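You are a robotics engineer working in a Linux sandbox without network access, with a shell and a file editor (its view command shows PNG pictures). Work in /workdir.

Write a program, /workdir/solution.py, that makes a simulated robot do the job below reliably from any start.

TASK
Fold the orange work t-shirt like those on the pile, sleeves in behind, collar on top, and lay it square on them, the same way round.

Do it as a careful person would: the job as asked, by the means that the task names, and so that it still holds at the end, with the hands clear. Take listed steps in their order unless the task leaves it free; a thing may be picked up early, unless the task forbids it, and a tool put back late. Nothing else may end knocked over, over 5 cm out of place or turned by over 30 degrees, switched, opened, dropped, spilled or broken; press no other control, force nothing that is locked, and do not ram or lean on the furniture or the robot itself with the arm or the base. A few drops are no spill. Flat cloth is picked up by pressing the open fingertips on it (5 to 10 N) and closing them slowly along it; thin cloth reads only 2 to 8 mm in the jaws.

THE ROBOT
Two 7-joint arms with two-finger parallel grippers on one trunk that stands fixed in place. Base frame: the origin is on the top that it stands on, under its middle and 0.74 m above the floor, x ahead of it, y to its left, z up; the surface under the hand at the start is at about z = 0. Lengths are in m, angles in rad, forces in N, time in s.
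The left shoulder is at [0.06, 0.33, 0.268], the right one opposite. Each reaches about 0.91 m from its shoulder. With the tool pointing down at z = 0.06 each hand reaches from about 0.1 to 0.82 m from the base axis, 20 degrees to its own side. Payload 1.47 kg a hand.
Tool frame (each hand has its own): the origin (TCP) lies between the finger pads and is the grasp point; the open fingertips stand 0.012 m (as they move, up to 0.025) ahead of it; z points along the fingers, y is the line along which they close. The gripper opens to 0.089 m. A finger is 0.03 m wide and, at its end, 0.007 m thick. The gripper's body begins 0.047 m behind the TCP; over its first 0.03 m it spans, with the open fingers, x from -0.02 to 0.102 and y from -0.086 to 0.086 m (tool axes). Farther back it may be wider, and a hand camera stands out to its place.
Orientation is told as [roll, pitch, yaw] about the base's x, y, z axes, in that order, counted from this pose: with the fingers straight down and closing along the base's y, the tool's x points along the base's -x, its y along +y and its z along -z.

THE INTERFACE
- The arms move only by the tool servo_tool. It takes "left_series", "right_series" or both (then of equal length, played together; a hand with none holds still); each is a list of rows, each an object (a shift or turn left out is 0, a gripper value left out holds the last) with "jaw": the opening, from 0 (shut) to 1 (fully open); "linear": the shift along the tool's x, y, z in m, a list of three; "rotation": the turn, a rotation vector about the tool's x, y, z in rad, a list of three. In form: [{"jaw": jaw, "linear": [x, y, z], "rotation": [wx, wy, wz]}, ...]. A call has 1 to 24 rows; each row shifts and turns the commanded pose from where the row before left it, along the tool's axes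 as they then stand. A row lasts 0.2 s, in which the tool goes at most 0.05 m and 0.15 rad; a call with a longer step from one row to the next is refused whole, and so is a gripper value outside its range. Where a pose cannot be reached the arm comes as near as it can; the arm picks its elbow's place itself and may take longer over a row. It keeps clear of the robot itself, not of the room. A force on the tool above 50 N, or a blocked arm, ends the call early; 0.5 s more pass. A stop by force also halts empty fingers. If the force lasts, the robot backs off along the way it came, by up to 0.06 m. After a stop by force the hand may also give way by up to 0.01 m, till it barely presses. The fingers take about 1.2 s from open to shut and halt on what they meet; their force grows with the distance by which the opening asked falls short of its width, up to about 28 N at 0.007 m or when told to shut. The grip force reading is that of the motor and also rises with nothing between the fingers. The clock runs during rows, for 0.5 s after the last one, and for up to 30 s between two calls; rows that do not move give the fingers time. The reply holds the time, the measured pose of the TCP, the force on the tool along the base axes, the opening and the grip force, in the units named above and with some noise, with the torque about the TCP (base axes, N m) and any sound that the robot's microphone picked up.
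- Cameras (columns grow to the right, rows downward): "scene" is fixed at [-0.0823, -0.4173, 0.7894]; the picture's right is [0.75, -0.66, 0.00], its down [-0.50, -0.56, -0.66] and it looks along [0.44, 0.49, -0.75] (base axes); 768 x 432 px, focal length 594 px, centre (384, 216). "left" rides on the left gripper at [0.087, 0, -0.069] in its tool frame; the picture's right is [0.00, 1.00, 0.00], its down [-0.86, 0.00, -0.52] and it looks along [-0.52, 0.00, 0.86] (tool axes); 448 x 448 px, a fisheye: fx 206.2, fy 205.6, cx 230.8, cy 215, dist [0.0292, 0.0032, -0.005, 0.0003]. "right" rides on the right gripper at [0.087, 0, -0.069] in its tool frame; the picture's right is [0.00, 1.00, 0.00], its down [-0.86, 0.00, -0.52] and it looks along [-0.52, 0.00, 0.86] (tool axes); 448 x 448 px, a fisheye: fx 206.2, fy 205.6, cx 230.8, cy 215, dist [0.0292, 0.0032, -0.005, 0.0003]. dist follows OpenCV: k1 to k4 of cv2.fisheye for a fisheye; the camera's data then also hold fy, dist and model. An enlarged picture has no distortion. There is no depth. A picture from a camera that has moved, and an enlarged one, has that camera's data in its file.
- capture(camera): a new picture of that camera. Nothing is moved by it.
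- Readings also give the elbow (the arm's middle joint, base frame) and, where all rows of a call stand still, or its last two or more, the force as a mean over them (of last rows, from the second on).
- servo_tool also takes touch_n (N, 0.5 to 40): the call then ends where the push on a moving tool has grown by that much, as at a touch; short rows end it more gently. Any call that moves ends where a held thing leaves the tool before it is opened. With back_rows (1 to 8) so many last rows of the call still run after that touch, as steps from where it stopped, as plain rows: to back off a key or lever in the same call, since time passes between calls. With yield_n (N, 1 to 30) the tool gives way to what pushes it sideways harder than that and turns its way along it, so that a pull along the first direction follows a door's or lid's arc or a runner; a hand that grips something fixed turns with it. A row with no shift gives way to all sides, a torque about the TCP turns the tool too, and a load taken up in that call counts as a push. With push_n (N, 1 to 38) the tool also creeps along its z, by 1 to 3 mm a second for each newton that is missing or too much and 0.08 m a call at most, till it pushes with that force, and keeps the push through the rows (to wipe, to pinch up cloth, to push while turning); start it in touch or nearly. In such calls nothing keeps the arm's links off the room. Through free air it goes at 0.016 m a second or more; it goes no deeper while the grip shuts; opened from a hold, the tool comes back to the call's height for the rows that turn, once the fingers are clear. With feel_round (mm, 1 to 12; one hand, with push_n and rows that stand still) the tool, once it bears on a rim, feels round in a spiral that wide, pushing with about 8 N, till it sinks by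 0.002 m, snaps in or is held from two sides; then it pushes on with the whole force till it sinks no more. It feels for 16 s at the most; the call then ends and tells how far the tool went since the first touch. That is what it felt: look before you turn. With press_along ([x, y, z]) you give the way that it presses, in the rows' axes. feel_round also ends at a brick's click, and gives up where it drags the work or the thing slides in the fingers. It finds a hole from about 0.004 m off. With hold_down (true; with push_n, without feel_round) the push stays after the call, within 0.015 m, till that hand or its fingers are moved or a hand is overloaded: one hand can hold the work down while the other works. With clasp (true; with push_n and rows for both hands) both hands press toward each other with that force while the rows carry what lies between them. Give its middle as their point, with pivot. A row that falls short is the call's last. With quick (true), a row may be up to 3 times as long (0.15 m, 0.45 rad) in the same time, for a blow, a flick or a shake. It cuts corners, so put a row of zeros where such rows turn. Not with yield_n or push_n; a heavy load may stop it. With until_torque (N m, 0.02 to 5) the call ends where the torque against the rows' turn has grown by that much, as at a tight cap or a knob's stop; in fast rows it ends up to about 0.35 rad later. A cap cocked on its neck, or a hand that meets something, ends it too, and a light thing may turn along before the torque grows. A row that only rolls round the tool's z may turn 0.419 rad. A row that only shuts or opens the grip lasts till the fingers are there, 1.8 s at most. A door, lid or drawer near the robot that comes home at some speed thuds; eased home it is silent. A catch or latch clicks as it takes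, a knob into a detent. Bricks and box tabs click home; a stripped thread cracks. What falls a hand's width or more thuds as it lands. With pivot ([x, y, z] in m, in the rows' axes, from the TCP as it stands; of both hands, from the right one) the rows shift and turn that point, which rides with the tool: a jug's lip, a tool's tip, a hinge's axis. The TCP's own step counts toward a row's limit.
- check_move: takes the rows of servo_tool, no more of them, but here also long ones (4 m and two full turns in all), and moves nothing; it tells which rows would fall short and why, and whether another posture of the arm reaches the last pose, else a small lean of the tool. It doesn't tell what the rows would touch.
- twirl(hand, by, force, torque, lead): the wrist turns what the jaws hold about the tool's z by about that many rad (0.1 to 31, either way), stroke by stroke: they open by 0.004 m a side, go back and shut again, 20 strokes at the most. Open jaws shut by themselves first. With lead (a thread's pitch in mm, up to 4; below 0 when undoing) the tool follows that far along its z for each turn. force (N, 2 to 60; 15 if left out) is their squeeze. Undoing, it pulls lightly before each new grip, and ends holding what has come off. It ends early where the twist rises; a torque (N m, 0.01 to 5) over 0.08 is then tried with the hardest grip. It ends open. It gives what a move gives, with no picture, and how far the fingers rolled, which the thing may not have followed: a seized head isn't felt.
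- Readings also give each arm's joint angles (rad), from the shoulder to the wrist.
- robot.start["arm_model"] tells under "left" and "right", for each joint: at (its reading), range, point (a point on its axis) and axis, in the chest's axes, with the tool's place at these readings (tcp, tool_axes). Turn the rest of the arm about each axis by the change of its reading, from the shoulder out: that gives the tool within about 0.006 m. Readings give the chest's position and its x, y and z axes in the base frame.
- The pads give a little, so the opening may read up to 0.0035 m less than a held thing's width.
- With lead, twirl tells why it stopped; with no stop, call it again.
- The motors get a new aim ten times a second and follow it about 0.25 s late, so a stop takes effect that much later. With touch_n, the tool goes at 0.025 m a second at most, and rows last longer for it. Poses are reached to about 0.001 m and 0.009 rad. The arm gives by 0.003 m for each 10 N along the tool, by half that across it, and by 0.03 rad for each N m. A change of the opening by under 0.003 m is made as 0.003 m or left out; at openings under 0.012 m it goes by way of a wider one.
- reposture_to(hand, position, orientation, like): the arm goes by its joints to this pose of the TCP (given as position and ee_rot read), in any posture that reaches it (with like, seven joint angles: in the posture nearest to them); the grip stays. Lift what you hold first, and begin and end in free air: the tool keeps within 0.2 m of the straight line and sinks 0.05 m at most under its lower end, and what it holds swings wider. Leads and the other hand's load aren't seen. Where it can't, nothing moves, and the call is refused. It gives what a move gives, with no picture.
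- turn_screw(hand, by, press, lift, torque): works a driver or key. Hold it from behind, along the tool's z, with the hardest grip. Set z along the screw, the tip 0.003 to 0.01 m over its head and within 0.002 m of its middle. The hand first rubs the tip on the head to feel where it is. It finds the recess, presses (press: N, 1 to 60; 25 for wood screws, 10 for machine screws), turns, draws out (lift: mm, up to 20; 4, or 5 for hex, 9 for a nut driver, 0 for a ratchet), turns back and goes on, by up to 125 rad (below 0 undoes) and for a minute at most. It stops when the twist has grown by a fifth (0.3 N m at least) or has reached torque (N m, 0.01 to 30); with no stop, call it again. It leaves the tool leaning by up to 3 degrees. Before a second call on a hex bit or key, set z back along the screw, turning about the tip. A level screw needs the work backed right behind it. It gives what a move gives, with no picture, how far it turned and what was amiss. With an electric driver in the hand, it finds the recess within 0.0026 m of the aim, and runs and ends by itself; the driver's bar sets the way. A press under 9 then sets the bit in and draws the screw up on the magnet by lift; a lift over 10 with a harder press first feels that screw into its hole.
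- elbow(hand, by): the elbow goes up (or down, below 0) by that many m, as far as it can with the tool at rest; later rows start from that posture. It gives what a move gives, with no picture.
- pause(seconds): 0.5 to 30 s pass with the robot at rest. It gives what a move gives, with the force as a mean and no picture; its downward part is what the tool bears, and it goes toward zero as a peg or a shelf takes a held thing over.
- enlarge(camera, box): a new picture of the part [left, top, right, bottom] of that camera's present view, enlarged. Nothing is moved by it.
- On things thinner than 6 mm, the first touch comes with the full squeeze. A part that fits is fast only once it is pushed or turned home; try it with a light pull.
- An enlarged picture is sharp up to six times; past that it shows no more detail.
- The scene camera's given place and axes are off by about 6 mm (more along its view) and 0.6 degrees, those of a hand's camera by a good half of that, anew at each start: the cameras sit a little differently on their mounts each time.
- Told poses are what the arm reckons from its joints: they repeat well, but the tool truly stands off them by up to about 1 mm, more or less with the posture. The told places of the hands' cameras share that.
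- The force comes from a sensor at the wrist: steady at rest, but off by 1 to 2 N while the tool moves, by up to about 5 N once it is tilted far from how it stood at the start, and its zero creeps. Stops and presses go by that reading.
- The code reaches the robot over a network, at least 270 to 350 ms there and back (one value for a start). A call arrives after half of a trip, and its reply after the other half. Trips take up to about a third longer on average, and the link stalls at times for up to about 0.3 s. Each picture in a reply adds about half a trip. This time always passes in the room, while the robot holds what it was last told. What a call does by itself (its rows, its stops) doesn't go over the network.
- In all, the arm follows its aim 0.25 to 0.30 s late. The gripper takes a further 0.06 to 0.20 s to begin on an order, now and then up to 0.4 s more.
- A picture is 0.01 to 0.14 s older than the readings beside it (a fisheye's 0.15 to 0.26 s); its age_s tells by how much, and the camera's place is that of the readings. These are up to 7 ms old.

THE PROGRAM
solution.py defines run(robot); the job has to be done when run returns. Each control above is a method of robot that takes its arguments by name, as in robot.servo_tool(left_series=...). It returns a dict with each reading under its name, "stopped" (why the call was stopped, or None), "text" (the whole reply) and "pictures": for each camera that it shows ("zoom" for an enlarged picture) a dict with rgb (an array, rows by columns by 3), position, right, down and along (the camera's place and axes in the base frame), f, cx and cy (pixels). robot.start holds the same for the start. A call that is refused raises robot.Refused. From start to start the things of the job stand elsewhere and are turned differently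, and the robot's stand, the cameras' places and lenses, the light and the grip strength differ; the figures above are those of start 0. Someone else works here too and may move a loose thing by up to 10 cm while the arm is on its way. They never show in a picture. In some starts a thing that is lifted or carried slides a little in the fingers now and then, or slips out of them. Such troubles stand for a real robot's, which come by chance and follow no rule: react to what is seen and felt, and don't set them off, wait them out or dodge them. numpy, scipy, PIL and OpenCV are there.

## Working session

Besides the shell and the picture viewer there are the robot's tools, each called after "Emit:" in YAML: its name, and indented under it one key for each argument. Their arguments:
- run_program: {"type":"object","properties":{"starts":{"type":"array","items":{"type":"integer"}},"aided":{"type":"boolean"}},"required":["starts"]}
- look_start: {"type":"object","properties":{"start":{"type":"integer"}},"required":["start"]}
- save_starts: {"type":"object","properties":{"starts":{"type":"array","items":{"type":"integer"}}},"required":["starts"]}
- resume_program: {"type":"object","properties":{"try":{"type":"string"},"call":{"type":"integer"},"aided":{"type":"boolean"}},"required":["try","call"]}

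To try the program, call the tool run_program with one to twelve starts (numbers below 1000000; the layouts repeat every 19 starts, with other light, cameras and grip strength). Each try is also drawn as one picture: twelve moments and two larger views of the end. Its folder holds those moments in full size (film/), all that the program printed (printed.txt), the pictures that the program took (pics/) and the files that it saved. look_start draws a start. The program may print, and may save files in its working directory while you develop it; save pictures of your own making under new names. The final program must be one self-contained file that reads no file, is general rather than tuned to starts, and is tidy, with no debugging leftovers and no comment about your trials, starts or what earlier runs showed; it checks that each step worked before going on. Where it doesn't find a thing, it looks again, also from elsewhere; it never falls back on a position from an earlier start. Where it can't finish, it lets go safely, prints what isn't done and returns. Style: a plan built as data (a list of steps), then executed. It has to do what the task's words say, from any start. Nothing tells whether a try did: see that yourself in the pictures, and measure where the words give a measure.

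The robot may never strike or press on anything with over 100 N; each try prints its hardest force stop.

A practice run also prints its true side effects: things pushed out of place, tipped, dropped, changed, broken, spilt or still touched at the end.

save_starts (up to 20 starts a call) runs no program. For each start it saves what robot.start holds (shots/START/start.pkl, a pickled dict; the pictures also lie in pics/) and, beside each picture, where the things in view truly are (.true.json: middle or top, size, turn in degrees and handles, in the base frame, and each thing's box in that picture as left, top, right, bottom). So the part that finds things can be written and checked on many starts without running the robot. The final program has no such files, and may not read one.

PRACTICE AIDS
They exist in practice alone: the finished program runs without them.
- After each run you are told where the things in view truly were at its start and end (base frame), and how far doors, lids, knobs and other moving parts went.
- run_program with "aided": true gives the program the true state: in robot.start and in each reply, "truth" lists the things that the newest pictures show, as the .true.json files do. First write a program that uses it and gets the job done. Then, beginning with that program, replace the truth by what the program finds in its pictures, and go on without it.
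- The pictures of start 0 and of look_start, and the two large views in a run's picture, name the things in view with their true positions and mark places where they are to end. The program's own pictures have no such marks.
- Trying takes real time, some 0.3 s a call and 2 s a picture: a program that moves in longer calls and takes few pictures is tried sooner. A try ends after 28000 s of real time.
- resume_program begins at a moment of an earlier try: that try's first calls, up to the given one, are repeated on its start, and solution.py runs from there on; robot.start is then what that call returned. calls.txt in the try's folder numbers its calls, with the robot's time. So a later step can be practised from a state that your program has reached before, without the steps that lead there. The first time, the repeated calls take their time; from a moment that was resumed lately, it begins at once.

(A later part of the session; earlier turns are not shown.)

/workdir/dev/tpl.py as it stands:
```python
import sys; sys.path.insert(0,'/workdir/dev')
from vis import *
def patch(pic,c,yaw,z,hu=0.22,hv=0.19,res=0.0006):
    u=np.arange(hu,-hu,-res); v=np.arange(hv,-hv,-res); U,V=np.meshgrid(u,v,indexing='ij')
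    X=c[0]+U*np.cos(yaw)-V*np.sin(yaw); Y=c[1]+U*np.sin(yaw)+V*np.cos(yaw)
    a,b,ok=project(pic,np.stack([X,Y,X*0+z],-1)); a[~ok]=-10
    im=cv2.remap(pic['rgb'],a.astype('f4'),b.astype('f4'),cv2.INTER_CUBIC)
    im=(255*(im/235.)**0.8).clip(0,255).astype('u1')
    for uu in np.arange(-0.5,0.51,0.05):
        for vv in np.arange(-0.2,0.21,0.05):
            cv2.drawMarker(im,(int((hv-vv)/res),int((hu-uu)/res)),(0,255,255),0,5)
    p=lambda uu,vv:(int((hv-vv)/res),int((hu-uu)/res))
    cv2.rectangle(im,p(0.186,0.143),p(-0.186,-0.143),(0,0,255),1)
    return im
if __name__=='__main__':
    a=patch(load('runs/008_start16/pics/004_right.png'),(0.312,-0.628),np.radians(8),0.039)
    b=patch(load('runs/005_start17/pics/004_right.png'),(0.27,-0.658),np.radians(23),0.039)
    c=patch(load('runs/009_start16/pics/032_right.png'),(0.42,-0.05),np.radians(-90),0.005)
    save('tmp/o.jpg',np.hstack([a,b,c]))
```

View /workdir/tmp/o1.jpg

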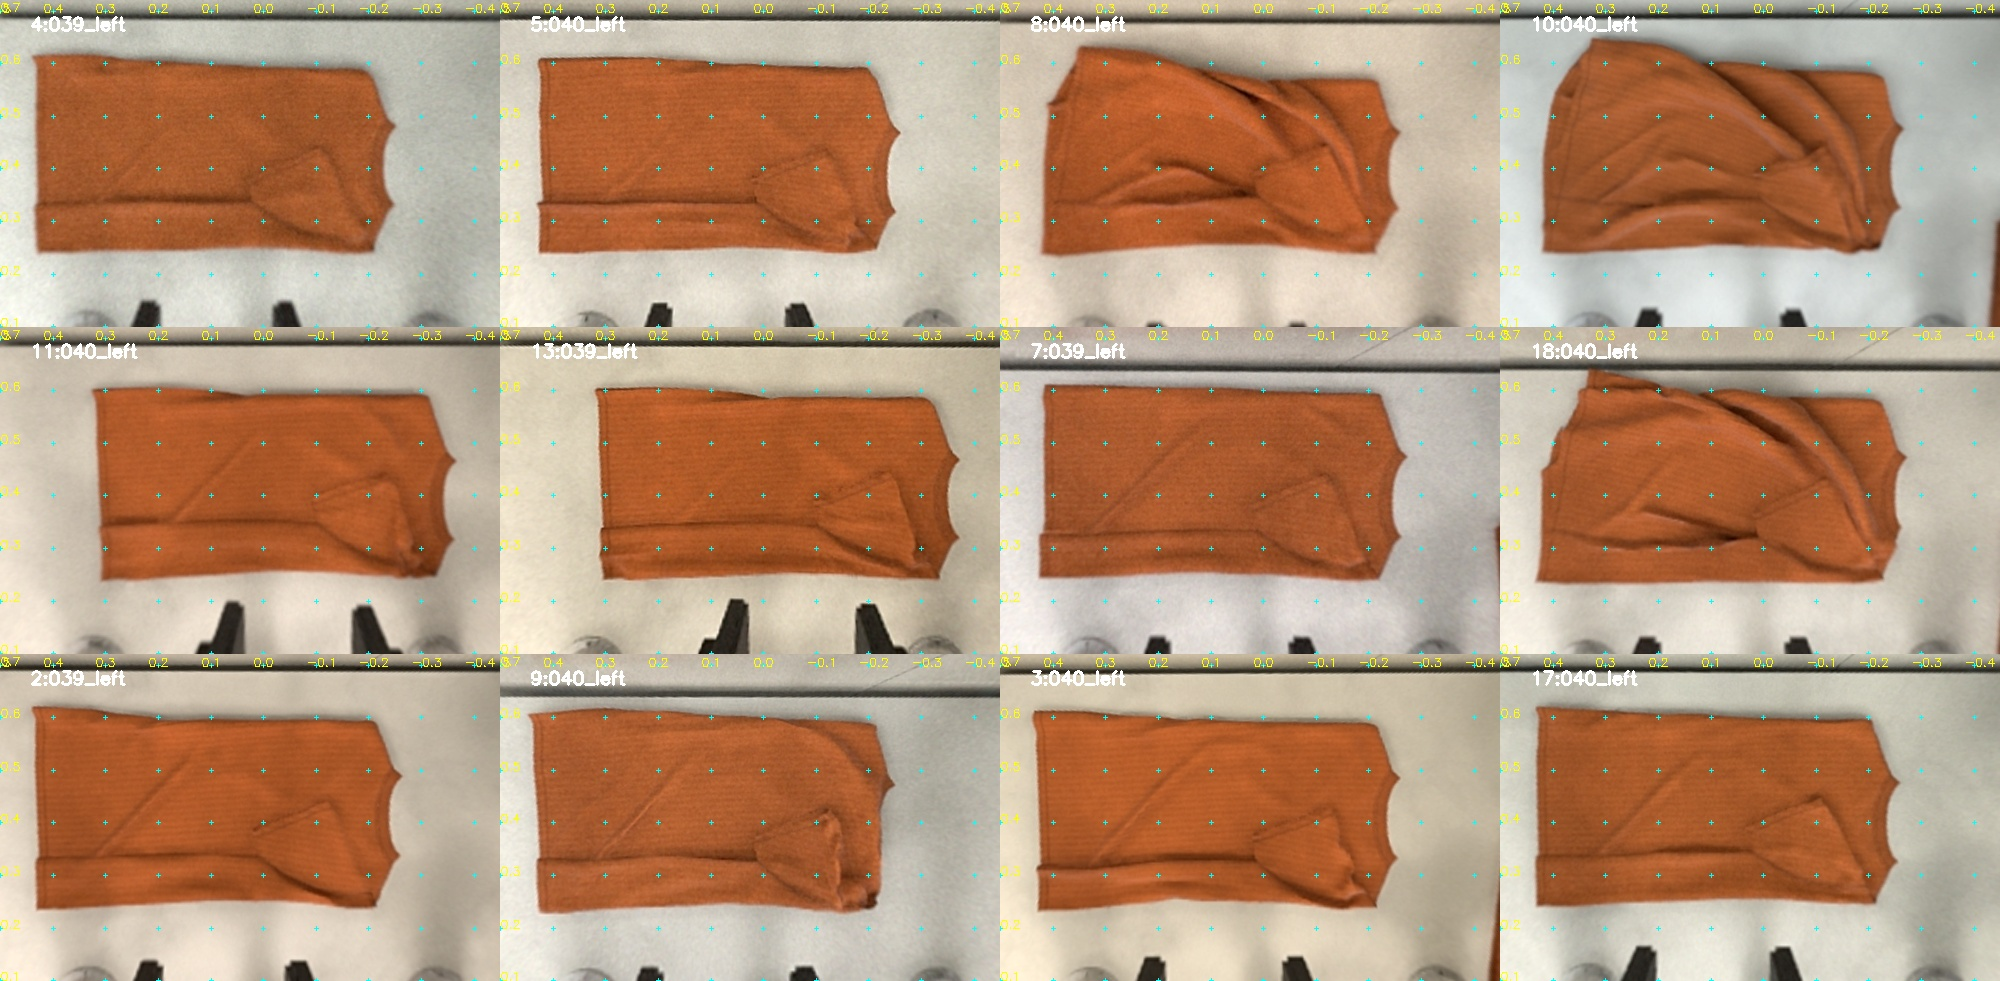

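View /workdir/tmp/o2.jpg

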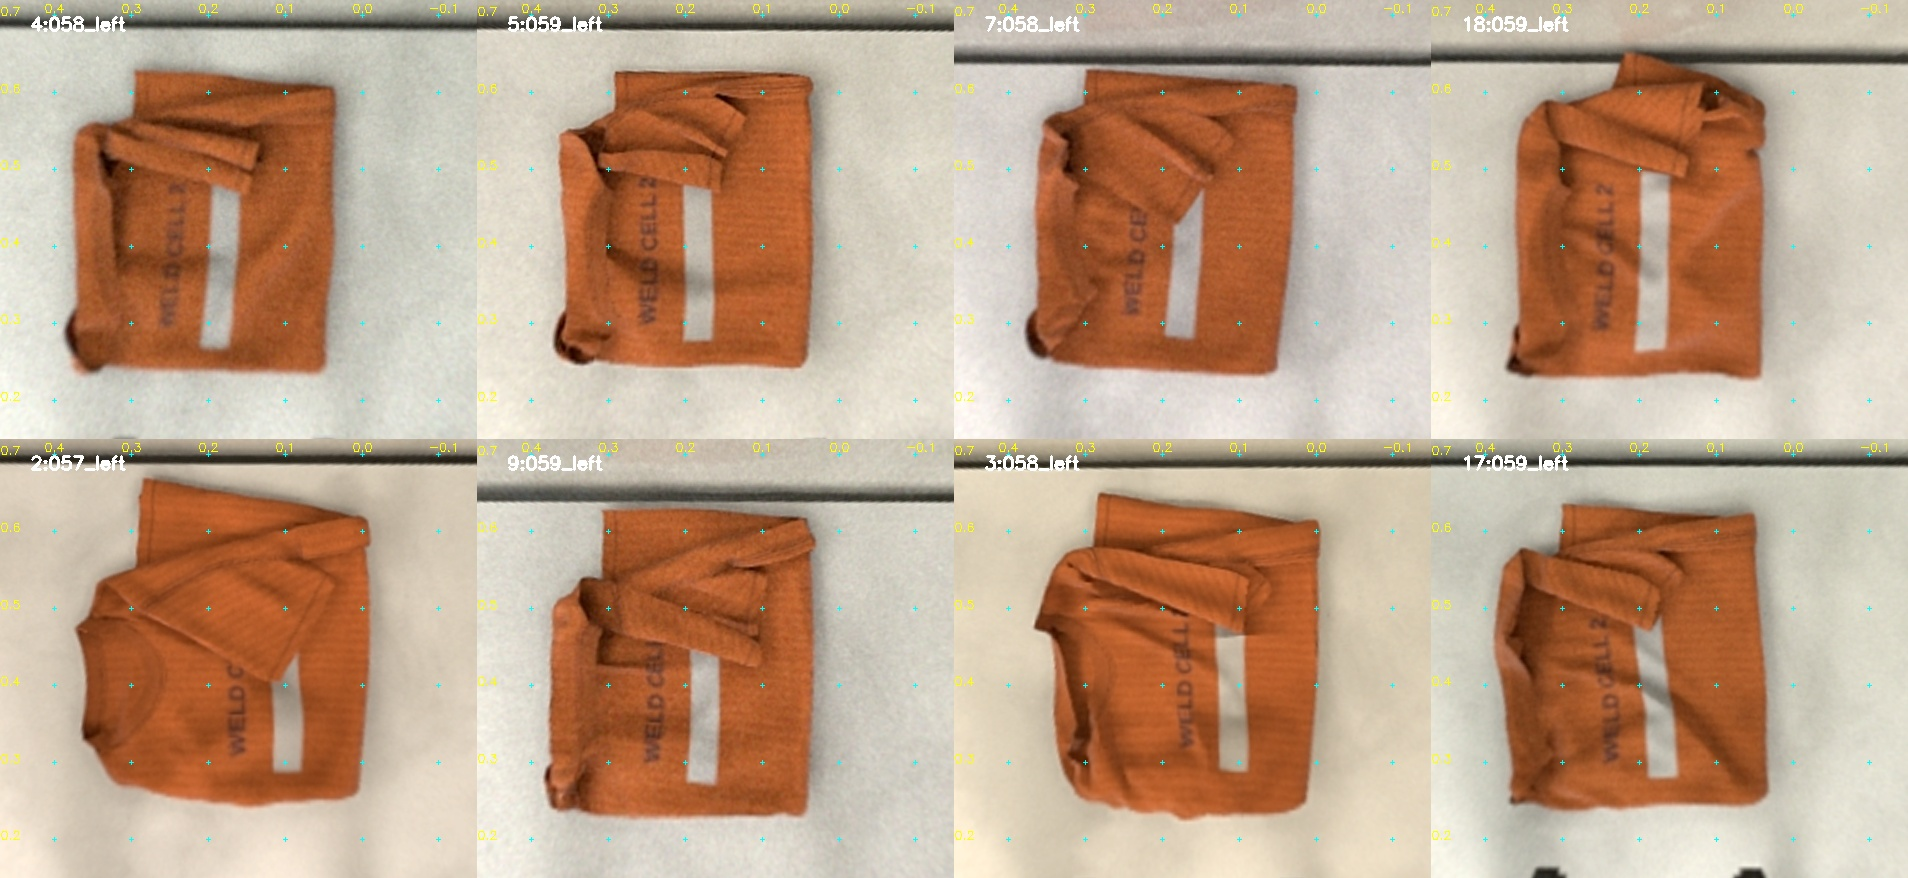

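View /workdir/tmp/o3.jpg

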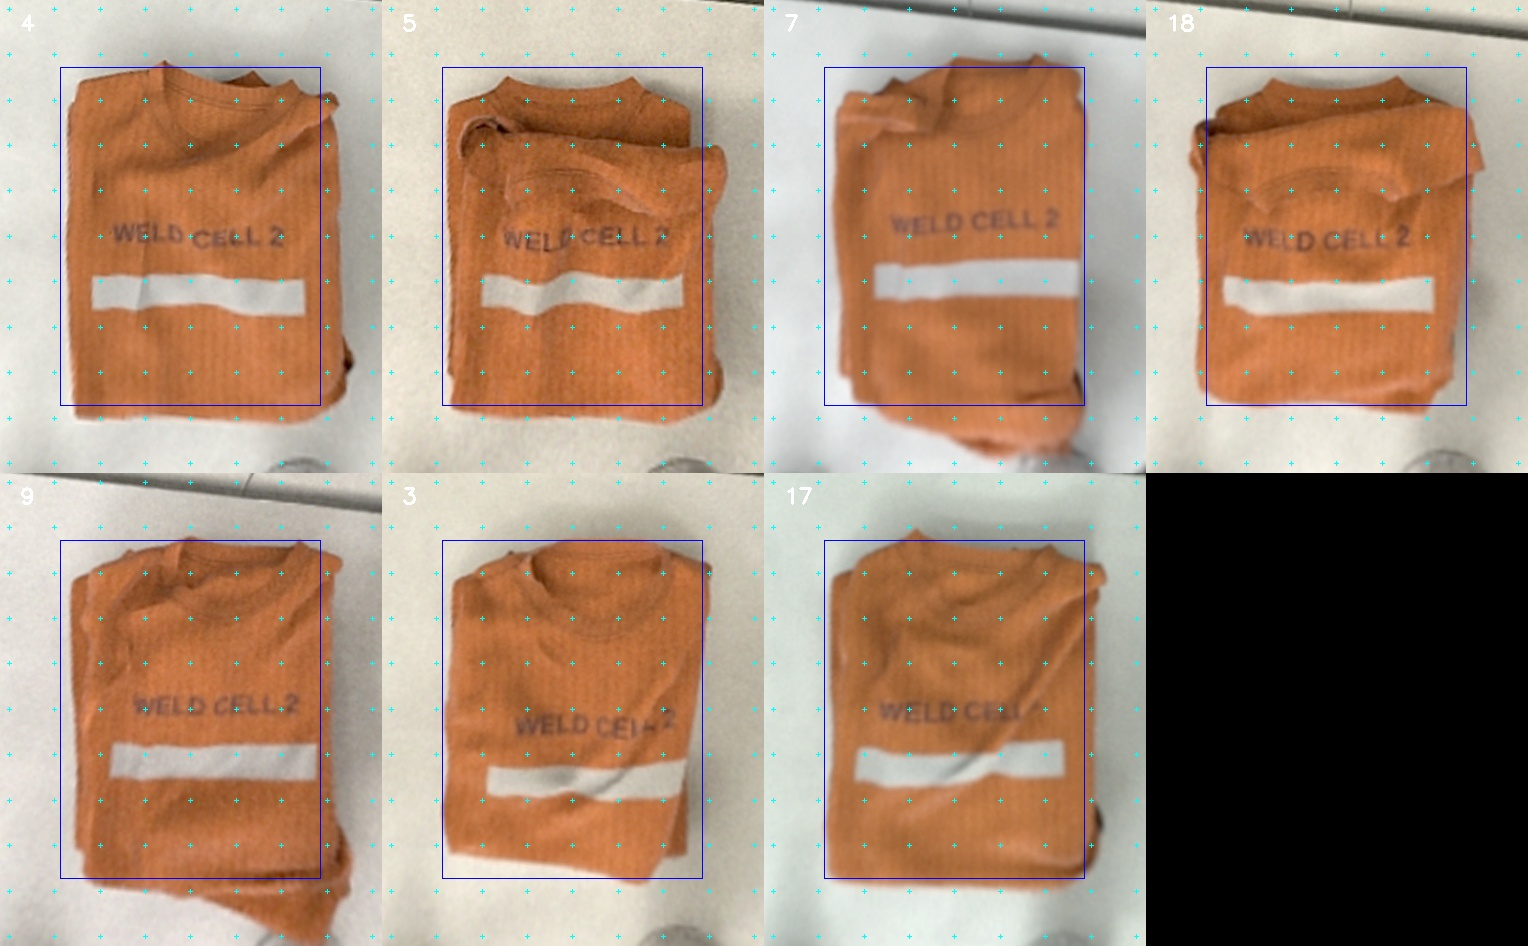

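```bash
cd /workdir; for s in 2 3 8 13 4 11; do echo start $s; awk '/SEEN see_back/{f=1} f' runs/019_start$s/log.txt | grep -vE "^PIC" | cut -c1-135 | sed -n '5,20p' | grep -vE "^== pinch"; done; python3 dev/sel.py raw 019 4 left,right "_peek.*fold_in_half" 0,1,2,3 2 3 8 4; cp tmp/o.jpg tmp/o1.jpg; python3 dev/sel.py raw 019 3 scene "turn_over" 0 4 5 8 10 18 17; cp tmp/o.jpg tmp/o2.jpg; python3 dev/sel.py top:0.1,0.72,-0.35,0.5,0.0022 019 4 left see_shirt 0 4 5 8 10 18 17 7 9; cp tmp/o.jpg tmp/o3.jpg
```

```text
start 2
    l [0.5229, -0.2233, 0.0273] F [-0.2, 0.5, 4.2] M [0.06, 0.07, 0.02] w 0.0402 0.9 q [0.72, 1.19, 0.4, 0.82, -0.48, 1.15, 1.08]
    r [0.2815, -0.2103, 0.0265] F [-0.5, 2.2, 8.5] M [0.13, 0.09, 0.01] w 0.0413 2.0 q [0.69, -0.25, -0.24, 3.02, -0.16, 0.36, 0.58]
    l [0.522, -0.2234, 0.0543] F [-0.8, 0.3, 0.3] M [0.07, 0.0, 0.01] w 0.0031 28.3 q [0.72, 1.15, 0.4, 0.82, -0.46, 1.19, 1.07]
    r [0.2793, -0.2107, 0.0528] F [0.6, 0.2, -0.3] M [-0.03, 0.01, -0.01] w 0.0023 4.7 q [0.7, -0.4, -0.26, 3.01, -0.2, 0.52, 0.61]
PINCH {'right': ([0.279, -0.211], 'fix 0.001', [0.318, 0.025]), 'left': ([0.524, -0.222], 'fix 0.001', [0.333, 0.27])}
== fold_in_half:566/<module>:74 t=99.4 real 2631 
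    l [0.5264, -0.3522, 0.0555] F [-2.2, -0.5, 0.0] M [0.23, 0.03, 0.09] w 0.0031 27.8 q [0.77, 1.24, 0.41, 0.88, -0.61, 0.51, 1.25]
    r [0.2792, -0.3407, 0.0549] F [1.9, 0.6, -0.3] M [-0.11, 0.0, 0.0] w 0.0023 5.1 q [0.33, -0.53, -0.51, 3.04, -0.41, 0.68, 0.21]
== fold_in_half:571/<module>:74 t=103.7 real 2696 
    l [0.5229, 0.0188, 0.2005] F [-1.0, -0.4, -0.9] M [0.03, -0.02, 0.01] w 0.0031 28.1 q [0.09, 0.37, 0.59, 1.72, -0.23, 1.13, 0.76]
    r [0.2734, 0.0311, 0.1991] F [0.4, 0.3, -0.6] M [-0.07, -0.06, -0.01] w 0.002 4.2 q [0.86, -0.13, 0.17, 2.27, 0.02, 1.0, 1.0]
== fold_in_half:571/<module>:74 t=107.0 real 2758 
    l [0.5189, 0.311, 0.0343] F [-0.6, -0.3, 2.4] M [-0.01, 0.05, 0.02] w 0.0031 27.8 q [-0.36, 0.33, 0.39, 2.28, -0.24, 0.56, 0.23]
    r [0.2694, 0.3223, 0.0319] F [1.0, 0.7, 0.5] M [-0.08, -0.01, 0.0] w 0.002 4.7 q [1.18, 1.0, 0.15, 1.11, -0.15, 1.04, 1.32]
start 3
    l [0.5411, -0.2104, 0.0278] F [-0.5, -0.2, 5.0] M [0.13, 0.03, 0.02] w 0.0405 0.3 q [0.77, 1.16, 0.21, 0.83, -0.29, 1.11, 0.98]
    r [0.2772, -0.2024, 0.0269] F [-2.7, 1.4, 9.8] M [0.24, 0.12, 0.03] w 0.0408 2.3 q [0.68, -0.25, -0.2, 3.02, -0.12, 0.37, 0.59]
    l [0.5406, -0.2101, 0.0541] F [-0.9, 0.4, 0.2] M [0.02, -0.03, 0.0] w 0.0033 23.6 q [0.77, 1.13, 0.21, 0.83, -0.28, 1.16, 0.96]
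    r [0.2757, -0.2045, 0.0535] F [0.2, 0.4, -0.1] M [-0.03, -0.08, -0.01] w 0.0024 9.9 q [0.69, -0.4, -0.21, 3.02, -0.17, 0.52, 0.63]
PINCH {'right': ([0.276, -0.204], 'fix -0.002', [0.31, 0.025]), 'left': ([0.541, -0.21], 'fix -0.001', [0.318, 0.29])}
== fold_in_half:566/<module>:74 t=98.7 real 2157 
    l [0.5434, -0.3354, 0.0554] F [-2.4, 0.3, 0.5] M [0.16, 0.08, -0.01] w 0.0033 23.6 q [0.83, 1.2, 0.21, 0.91, -0.31, 0.48, 1.09]
    r [0.2739, -0.3296, 0.0542] F [1.7, 0.2, -0.1] M [-0.02, -0.11, 0.0] w 0.0024 9.9 q [0.34, -0.53, -0.46, 3.05, -0.36, 0.7, 0.23]
== fold_in_half:571/<module>:74 t=103.1 real 2236 
    l [0.5412, 0.0265, 0.2606] F [-0.9, -0.3, 0.1] M [0.02, -0.02, 0.0] w 0.0033 24.2 q [0.32, 0.33, 0.29, 1.54, -0.1, 1.28, 0.63]
    r [0.2711, 0.0322, 0.2595] F [0.5, -0.1, -0.3] M [0.0, -0.06, 0.0] w 0.0024 10.3 q [0.84, -0.19, 0.18, 2.15, 0.04, 1.18, 1.0]
== fold_in_half:571/<module>:74 t=106.6 real 2297 
    l [0.5413, 0.3225, 0.0329] F [-1.5, -1.1, 2.9] M [-0.02, 0.05, 0.01] w 0.0033 24.2 q [-0.06, 0.36, 0.08, 2.2, -0.05, 0.58, 0.06]
    r [0.2687, 0.3279, 0.0313] F [1.5, -0.5, 1.3] M [-0.03, -0.07, 0.0] w 0.0024 9.9 q [1.14, 1.02, 0.21, 1.08, -0.21, 1.05, 1.35]
start 8
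    l [0.5455, -0.2114, 0.0285] F [-0.2, 0.5, 3.7] M [0.12, 0.03, 0.0] w 0.0408 0.2 q [0.75, 1.19, 0.26, 0.79, -0.35, 1.13, 1.0]
    r [0.2831, -0.2113, 0.0268] F [-2.8, 1.4, 9.7] M [0.29, 0.11, 0.06] w 0.0408 2.4 q [0.67, -0.25, -0.24, 3.02, -0.14, 0.37, 0.56]
    l [0.5444, -0.2106, 0.0523] F [-0.5, 0.4, -0.9] M [-0.01, -0.05, 0.0] w 0.0032 6.7 q [0.75, 1.15, 0.27, 0.79, -0.34, 1.17, 0.99]
    r [0.2818, -0.2136, 0.0532] F [0.4, 0.0, 0.0] M [-0.01, 0.05, 0.0] w 0.0019 6.3 q [0.65, -0.4, -0.22, 3.01, -0.16, 0.52, 0.58]
PINCH {'right': ([0.281, -0.214], 'fix 0.001', [0.319, 0.025]), 'left': ([0.546, -0.211], 'fix -0.004', [0.32, 0.29])}
== fold_in_half:566/<module>:74 t=99.8 real 2414 
    l [0.5482, -0.3191, 0.0559] F [-1.6, 0.2, -0.4] M [0.05, -0.06, 0.05] w 0.0035 7.0 q [0.77, 1.18, 0.31, 0.93, -0.44, 0.56, 1.14]
    r [0.2803, -0.321, 0.0548] F [1.1, 0.0, 0.1] M [0.0, 0.03, -0.01] w 0.0016 5.5 q [0.35, -0.52, -0.43, 3.05, -0.34, 0.66, 0.25]
== fold_in_half:571/<module>:74 t=101.3 real 2437 STOPPED stopped in row 3 (right hand): the held thing left the tool; the commanded po
    l [0.5486, -0.2639, 0.0944] F [-0.1, 0.4, 0.4] M [-0.05, 0.02, -0.01] w 0.0032 6.7 q [0.69, 1.02, 0.35, 1.03, -0.39, 0.8, 1.06]
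    r [0.2793, -0.2654, 0.0925] F [0.3, -0.1, 0.2] M [0.01, 0.04, 0.0] w 0.0 0.1 q [0.51, -0.67, -0.29, 3.02, -0.24, 0.81, 0.44]
start 13
    l [0.2796, -0.3392, 0.0284] F [-0.3, 0.8, 4.7] M [0.18, 0.12, 0.01] w 0.0408 1.0 q [1.05, 1.15, 0.45, 0.9, -0.46, 1.17, 1.45]
    r [0.5443, -0.3201, 0.0264] F [-1.2, 0.3, 6.4] M [0.19, 0.15, 0.04] w 0.0408 0.7 q [0.45, 0.42, -0.43, 2.18, 0.31, 0.59, -0.22]
    l [0.2789, -0.3384, 0.0541] F [0.3, 0.0, -0.1] M [0.01, 0.05, 0.0] w 0.0 0.0 q [1.05, 1.11, 0.45, 0.9, -0.45, 1.21, 1.44]
    r [0.543, -0.3198, 0.0522] F [0.4, 0.3, 0.0] M [0.01, 0.08, 0.01] w 0.0036 27.9 q [0.48, 0.36, -0.46, 2.18, 0.26, 0.65, -0.18]
PINCH {'left': ([0.279, -0.339], 'fix -0.010', [0.331, 0.025]), 'right': ([0.543, -0.32], 'fix 0.000', [0.315, 0.29])}
start 4
    l [0.5508, -0.1991, 0.0905] F [0.0, 0.7, 0.3] M [-0.08, 0.01, -0.01] w 0.04 0.0 q [0.66, 1.07, 0.32, 0.84, -0.24, 1.19, -0.67]
    r [0.2752, -0.1985, 0.0898] F [0.3, -0.3, 0.5] M [0.05, 0.05, -0.01] w 0.04 0.0 q [1.13, -0.65, -0.7, 2.95, -0.58, 0.81, -0.61]
    l [0.552, -0.2052, 0.0288] F [-0.2, 0.6, 4.1] M [0.09, -0.02, 0.01] w 0.04 0.5 q [0.68, 1.18, 0.31, 0.83, -0.25, 1.09, -0.67]
    r [0.2766, -0.2133, 0.0272] F [-1.0, 0.0, 10.1] M [0.19, 0.29, 0.0] w 0.0407 2.0 q [1.15, -0.35, -0.85, 3.01, -0.63, 0.45, -0.67]
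    l [0.5488, -0.205, 0.0527] F [-1.9, 0.2, -0.1] M [-0.01, 0.09, 0.0] w 0.0028 8.1 q [0.67, 1.14, 0.31, 0.83, -0.24, 1.14, -0.67]
    r [0.2758, -0.2142, 0.0544] F [2.3, 0.4, 0.1] M [0.01, -0.06, -0.02] w 0.0043 27.7 q [1.08, -0.52, -0.77, 3.0, -0.64, 0.62, -0.66]
PINCH {'right': ([0.276, -0.214], 'fix -0.015', [0.328, 0.025]), 'left': ([0.551, -0.203], 'fix -0.005', [0.319, 0.3])}
== fold_in_half:566/<module>:74 t=100.9 real 2208 
    l [0.5511, -0.3356, 0.0561] F [-4.9, 0.1, 1.1] M [0.07, 0.27, -0.06] w 0.0032 8.7 q [0.82, 1.22, 0.23, 0.88, -0.35, 0.48, -0.48]
    r [0.2754, -0.3435, 0.0557] F [5.4, -0.2, 0.4] M [0.04, -0.15, -0.04] w 0.0043 27.2 q [0.71, -0.74, -1.0, 3.0, -0.83, 0.89, -1.07]
== fold_in_half:571/<module>:74 t=104.7 real 2292 
    l [0.5522, 0.0347, 0.2602] F [-3.6, -0.4, 0.0] M [0.03, 0.12, 0.03] w 0.0028 8.1 q [0.29, 0.35, 0.31, 1.51, -0.11, 1.29, -0.96]
    r [0.2701, 0.0266, 0.2595] F [3.6, -0.4, 0.6] M [0.06, -0.11, -0.03] w 0.0043 27.7 q [1.38, -0.22, -0.31, 2.17, -0.07, 1.18, -0.48]
start 11
    l [0.2836, -0.3233, 0.0902] F [-0.3, 0.1, 0.6] M [-0.03, -0.06, -0.02] w 0.04 0.1 q [0.99, 1.0, 0.48, 1.0, -0.43, 1.23, -0.13]
    r [0.5571, -0.304, 0.0889] F [0.1, 0.2, 0.0] M [-0.04, 0.01, 0.0] w 0.0397 0.0 q [0.89, 0.44, -0.88, 2.09, 0.47, 0.82, -1.86]
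    l [0.2842, -0.3354, 0.0266] F [-0.1, 0.9, 2.9] M [0.05, 0.05, -0.01] w 0.0405 0.9 q [0.99, 1.09, 0.46, 1.04, -0.46, 1.06, -0.12]
    r [0.56, -0.3116, 0.0269] F [0.8, 0.4, 7.3] M [0.14, -0.11, -0.01] w 0.0405 1.7 q [0.76, 0.56, -0.74, 2.1, 0.6, 0.69, -1.97]
    l [0.2859, -0.3338, 0.0523] F [2.5, 1.0, -1.0] M [-0.08, -0.09, -0.05] w 0.0043 15.8 q [0.99, 1.06, 0.47, 1.03, -0.44, 1.11, -0.13]
    r [0.5553, -0.3112, 0.0514] F [-2.7, -0.1, -0.2] M [0.01, 0.02, 0.0] w 0.0035 24.9 q [0.82, 0.51, -0.81, 2.11, 0.55, 0.75, -1.94]
PINCH {'left': ([0.283, -0.335], 'fix -0.012', [0.33, 0.025]), 'right': ([0.558, -0.312], 'fix -0.007', [0.312, 0.3])}
== fold_in_half:566/<module>:74 t=92.8 real 2208 
    l [0.2836, -0.3451, 0.0548] F [3.5, 1.0, -1.0] M [-0.08, -0.11, -0.06] w 0.0043 15.9 q [1.0, 1.04, 0.46, 1.04, -0.46, 1.05, -0.1]
    r [0.5586, -0.3218, 0.0525] F [-3.8, 0.0, -0.1] M [0.01, 0.05, 0.01] w 0.0035 25.0 q [0.79, 0.52, -0.81, 2.09, 0.55, 0.76, -1.96]
== fold_in_half:571/<module>:74 t=95.6 real 2292 
    l [0.2796, -0.17, 0.1861] F [3.9, 0.7, -0.5] M [-0.03, -0.09, -0.07] w 0.0043 16.2 q [0.62, 0.34, 0.61, 1.79, -0.23, 1.07, -0.24]
    r [0.5548, -0.129, 0.1973] F [-4.2, -0.9, -0.5] M [0.03, 0.08, 0.03] w 0.0035 24.7 q [0.86, 0.28, -0.53, 1.82, 0.16, 1.09, -1.32]
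```

View /workdir/tmp/o1.jpg

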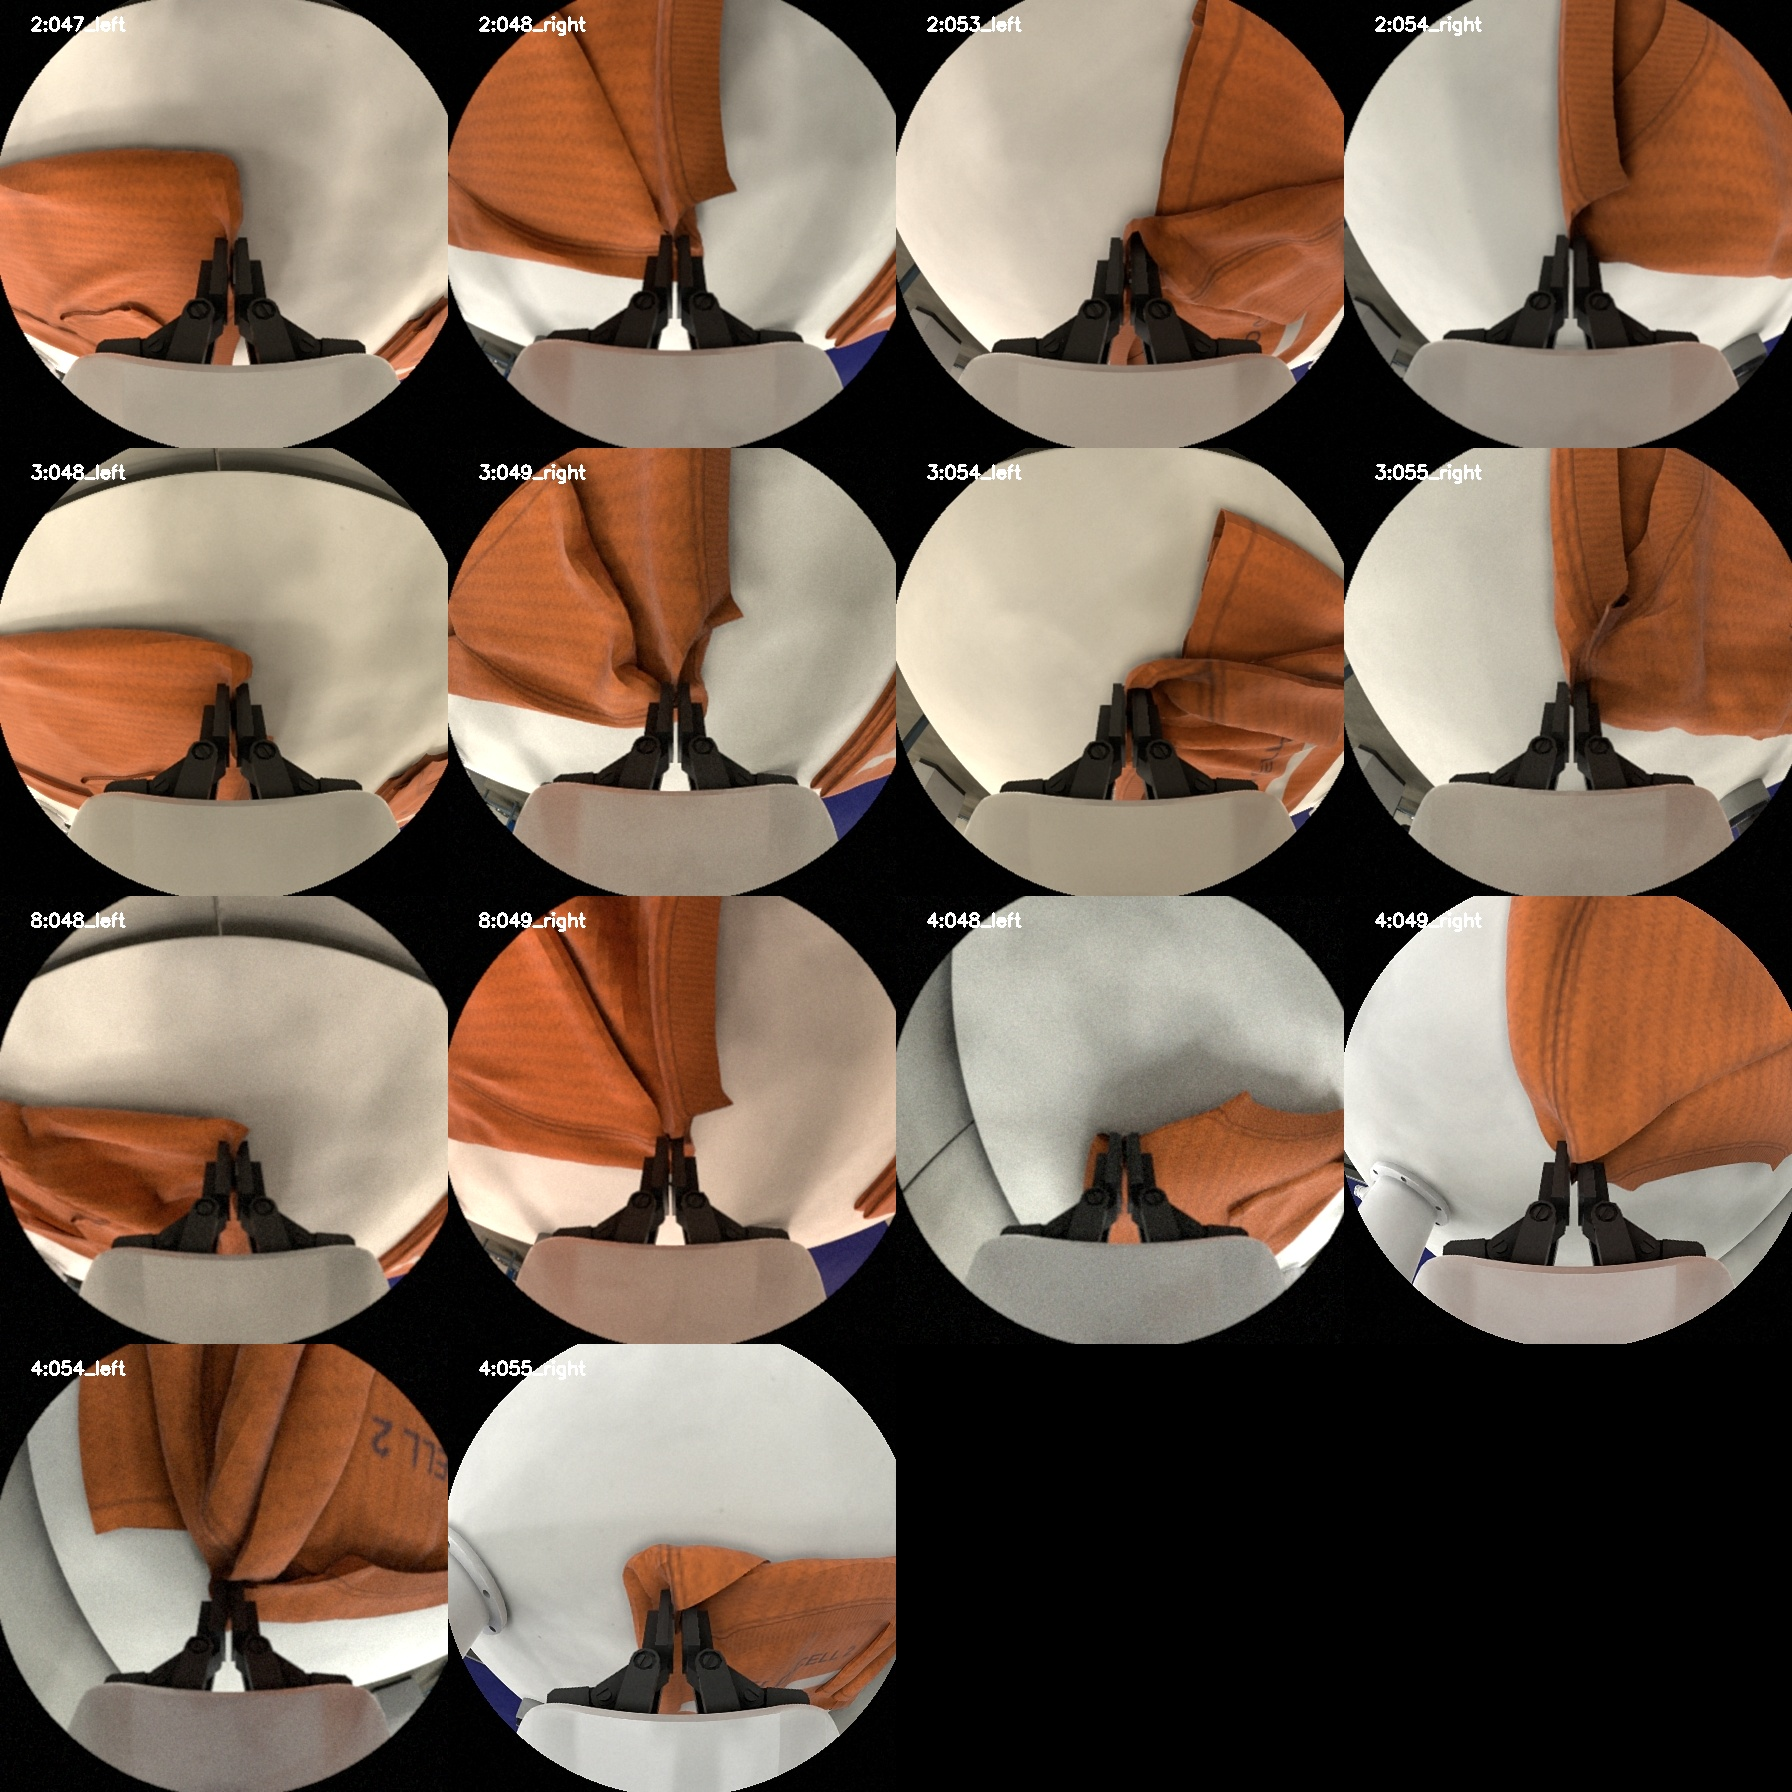

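View /workdir/tmp/o3.jpg

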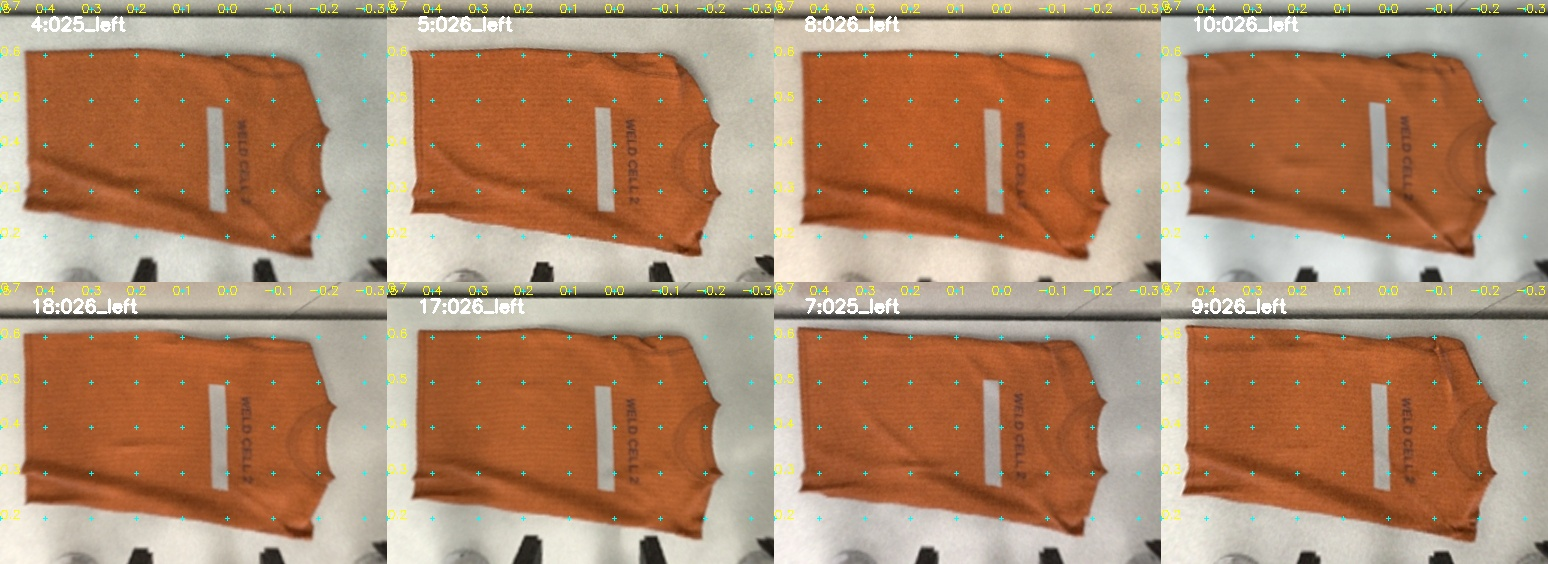

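```bash
cd /workdir; for s in 4 5 7 17 2 8 10 18; do echo start $s; awk '/SEEN see_shirt/{f=1} /SEEN see_back/{f=0} f' runs/019_start$s/log.txt | grep -A2 -E "^== turn_over|^PINCH" | grep -E "^    [lr]|PINCH" | sed -E 's/ M \[[^]]*\]//; s/ q .*//' | paste - - - | cut -c1-260 | head -4; done
```

```text
start 4
PINCH {'left': ([0.505, 0.425], 'fix -0.001', [-0.395, 0.15]), 'right': ([0.526, -0.166], 'fix -0.000', [0.197, 0.15])}	    l [0.3613, 0.4078, 0.5793] F [-0.2, -0.3, -0.2] w 0.0041 28.1	    r [0.3595, -0.1919, 0.5801] F [0.0, 0.2, -0.3] w 0.0041 27.6
    l [0.2477, 0.4088, 0.0312] F [1.7, -0.3, 3.7] w 0.0041 28.0	    r [0.2464, -0.1922, 0.0319] F [1.7, -0.3, 3.5] w 0.0041 27.4	PINCH {'left': ([0.267, 0.291], 'fix 0.000', [0.101, 0.113]), 'right': ([0.261, 0.07], 'fix 0.000', [-0.12, 0.104])}
    l [0.3083, 0.293, 0.1197] F [0.3, -2.5, -0.5] w 0.0088 26.9		
start 5
PINCH {'left': ([0.504, 0.423], 'fix 0.001', [-0.396, 0.15]), 'right': ([0.525, -0.164], 'fix 0.007', [0.192, 0.15])}	    l [0.3614, 0.4037, 0.5789] F [-0.3, -0.6, -0.7] w 0.0048 21.5	    r [0.3596, -0.1914, 0.5782] F [0.0, 0.5, -0.3] w 0.004 21.7
    l [0.2478, 0.4044, 0.0308] F [1.4, 0.2, 4.0] w 0.0043 21.9	    r [0.247, -0.1906, 0.0303] F [2.4, 0.2, 5.7] w 0.004 22.1	PINCH {'left': ([0.273, 0.287], 'fix 0.000', [0.107, 0.105]), 'right': ([0.267, 0.063], 'fix 0.000', [-0.117, 0.115])}
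    l [0.3133, 0.2884, 0.1184] F [-0.4, -1.6, -0.1] w 0.0089 20.0		
start 7
PINCH {'left': ([0.528, 0.431], 'fix -0.003', [-0.406, 0.15]), 'right': ([0.543, -0.164], 'fix 0.008', [0.189, 0.15])}	    l [0.3604, 0.4052, 0.5792] F [0.2, -0.4, -0.7] w 0.0044 27.9	    r [0.3589, -0.1971, 0.5793] F [-0.3, 1.2, -1.4] w 0.0036 27.5
    l [0.2461, 0.4059, 0.0312] F [1.8, -0.1, 3.8] w 0.004 28.2	    r [0.2465, -0.1967, 0.0315] F [1.6, 0.7, 4.5] w 0.0036 28.2	PINCH {'left': ([0.266, 0.308], 'fix 0.000', [0.126, 0.114]), 'right': ([0.252, 0.074], 'fix 0.000', [-0.107, 0.103])}
    l [0.3058, 0.3095, 0.1198] F [0.4, -0.8, -0.6] w 0.0044 28.0		
start 17
PINCH {'left': ([0.511, 0.415], 'fix 0.001', [-0.388, 0.15]), 'right': ([0.533, -0.169], 'fix 0.005', [0.196, 0.15])}	    l [0.3608, 0.4093, 0.5783] F [0.3, -0.9, -0.7] w 0.0044 28.3	    r [0.3594, -0.1923, 0.5787] F [-0.3, 0.4, -0.7] w 0.0041 10.3
    l [0.2472, 0.4113, 0.0308] F [2.3, -0.7, 4.3] w 0.0041 27.4	    r [0.2471, -0.1914, 0.0298] F [1.9, -0.4, 5.7] w 0.0037 27.8	PINCH {'left': ([0.263, 0.288], 'fix 0.000', [0.123, 0.102]), 'right': ([0.27, 0.055], 'fix 0.000', [-0.109, 0.121])}
    l [0.3027, 0.2916, 0.1182] F [0.1, -1.0, -0.7] w 0.0085 18.2		
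start 2
PINCH {'left': ([0.522, 0.422], 'fix 0.002', [-0.398, 0.15]), 'right': ([0.54, -0.176], 'fix 0.001', [0.2, 0.15])}	    l [0.3607, 0.406, 0.5812] F [0.4, -0.5, -1.0] w 0.0043 27.8	    r [0.36, -0.2, 0.5785] F [0.1, 0.9, -0.9] w 0.0043 8.1
    l [0.2467, 0.4074, 0.0322] F [1.3, -0.5, 2.4] w 0.0039 28.3	    r [0.246, -0.1997, 0.0304] F [1.5, 0.9, 2.0] w 0.0043 8.6	
start 8
PINCH {'left': ([0.502, 0.424], 'fix -0.006', [-0.402, 0.15]), 'right': ([0.523, -0.183], 'fix -0.005', [0.206, 0.15])}	    l [0.36, 0.4138, 0.5804] F [-0.1, -0.6, -0.7] w 0.0024 3.5	    r [0.3596, -0.2017, 0.5777] F [1.5, 0.5, -0.5] w 0.0032 27.5
    l [0.2461, 0.4149, 0.0312] F [0.2, -0.5, 1.9] w 0.0024 3.4	    r [0.2479, -0.2002, 0.0315] F [3.0, -0.5, 6.7] w 0.0027 27.8	
start 10
PINCH {'left': ([0.511, 0.425], 'fix -0.005', [-0.398, 0.15]), 'right': ([0.54, -0.164], 'fix 0.005', [0.192, 0.15])}	    l [0.3588, 0.4087, 0.5786] F [0.4, -0.4, -1.2] w 0.0026 5.3	    r [0.3603, -0.1899, 0.579] F [-0.2, 0.2, -0.8] w 0.0036 6.9
    l [0.2449, 0.4085, 0.0292] F [0.8, -0.6, 2.3] w 0.0026 5.3	    r [0.2467, -0.189, 0.0312] F [1.5, 0.9, 4.4] w 0.004 8.2	
start 18
PINCH {'left': ([0.518, 0.422], 'fix 0.006', [-0.398, 0.15]), 'right': ([0.537, -0.182], 'fix -0.002', [0.207, 0.15])}	    l [0.3587, 0.4094, 0.5787] F [0.1, -0.3, -0.6] w 0.0028 3.5	    r [0.3607, -0.2111, 0.5798] F [0.1, 0.6, -0.8] w 0.0037 23.5
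    l [0.2446, 0.4111, 0.0295] F [0.6, -1.1, 1.6] w 0.0032 4.0	    r [0.246, -0.2102, 0.0316] F [1.7, 0.3, 3.7] w 0.0037 23.9	PINCH {'left': ([0.261, 0.29], 'fix 0.000', [0.106, 0.121]), 'right': ([0.26, 0.066], 'fix 0.000', [-0.117, 0.118])}
    l [0.3003, 0.2916, 0.12] F [0.3, -1.3, -0.2] w 0.0085 24.0		
```

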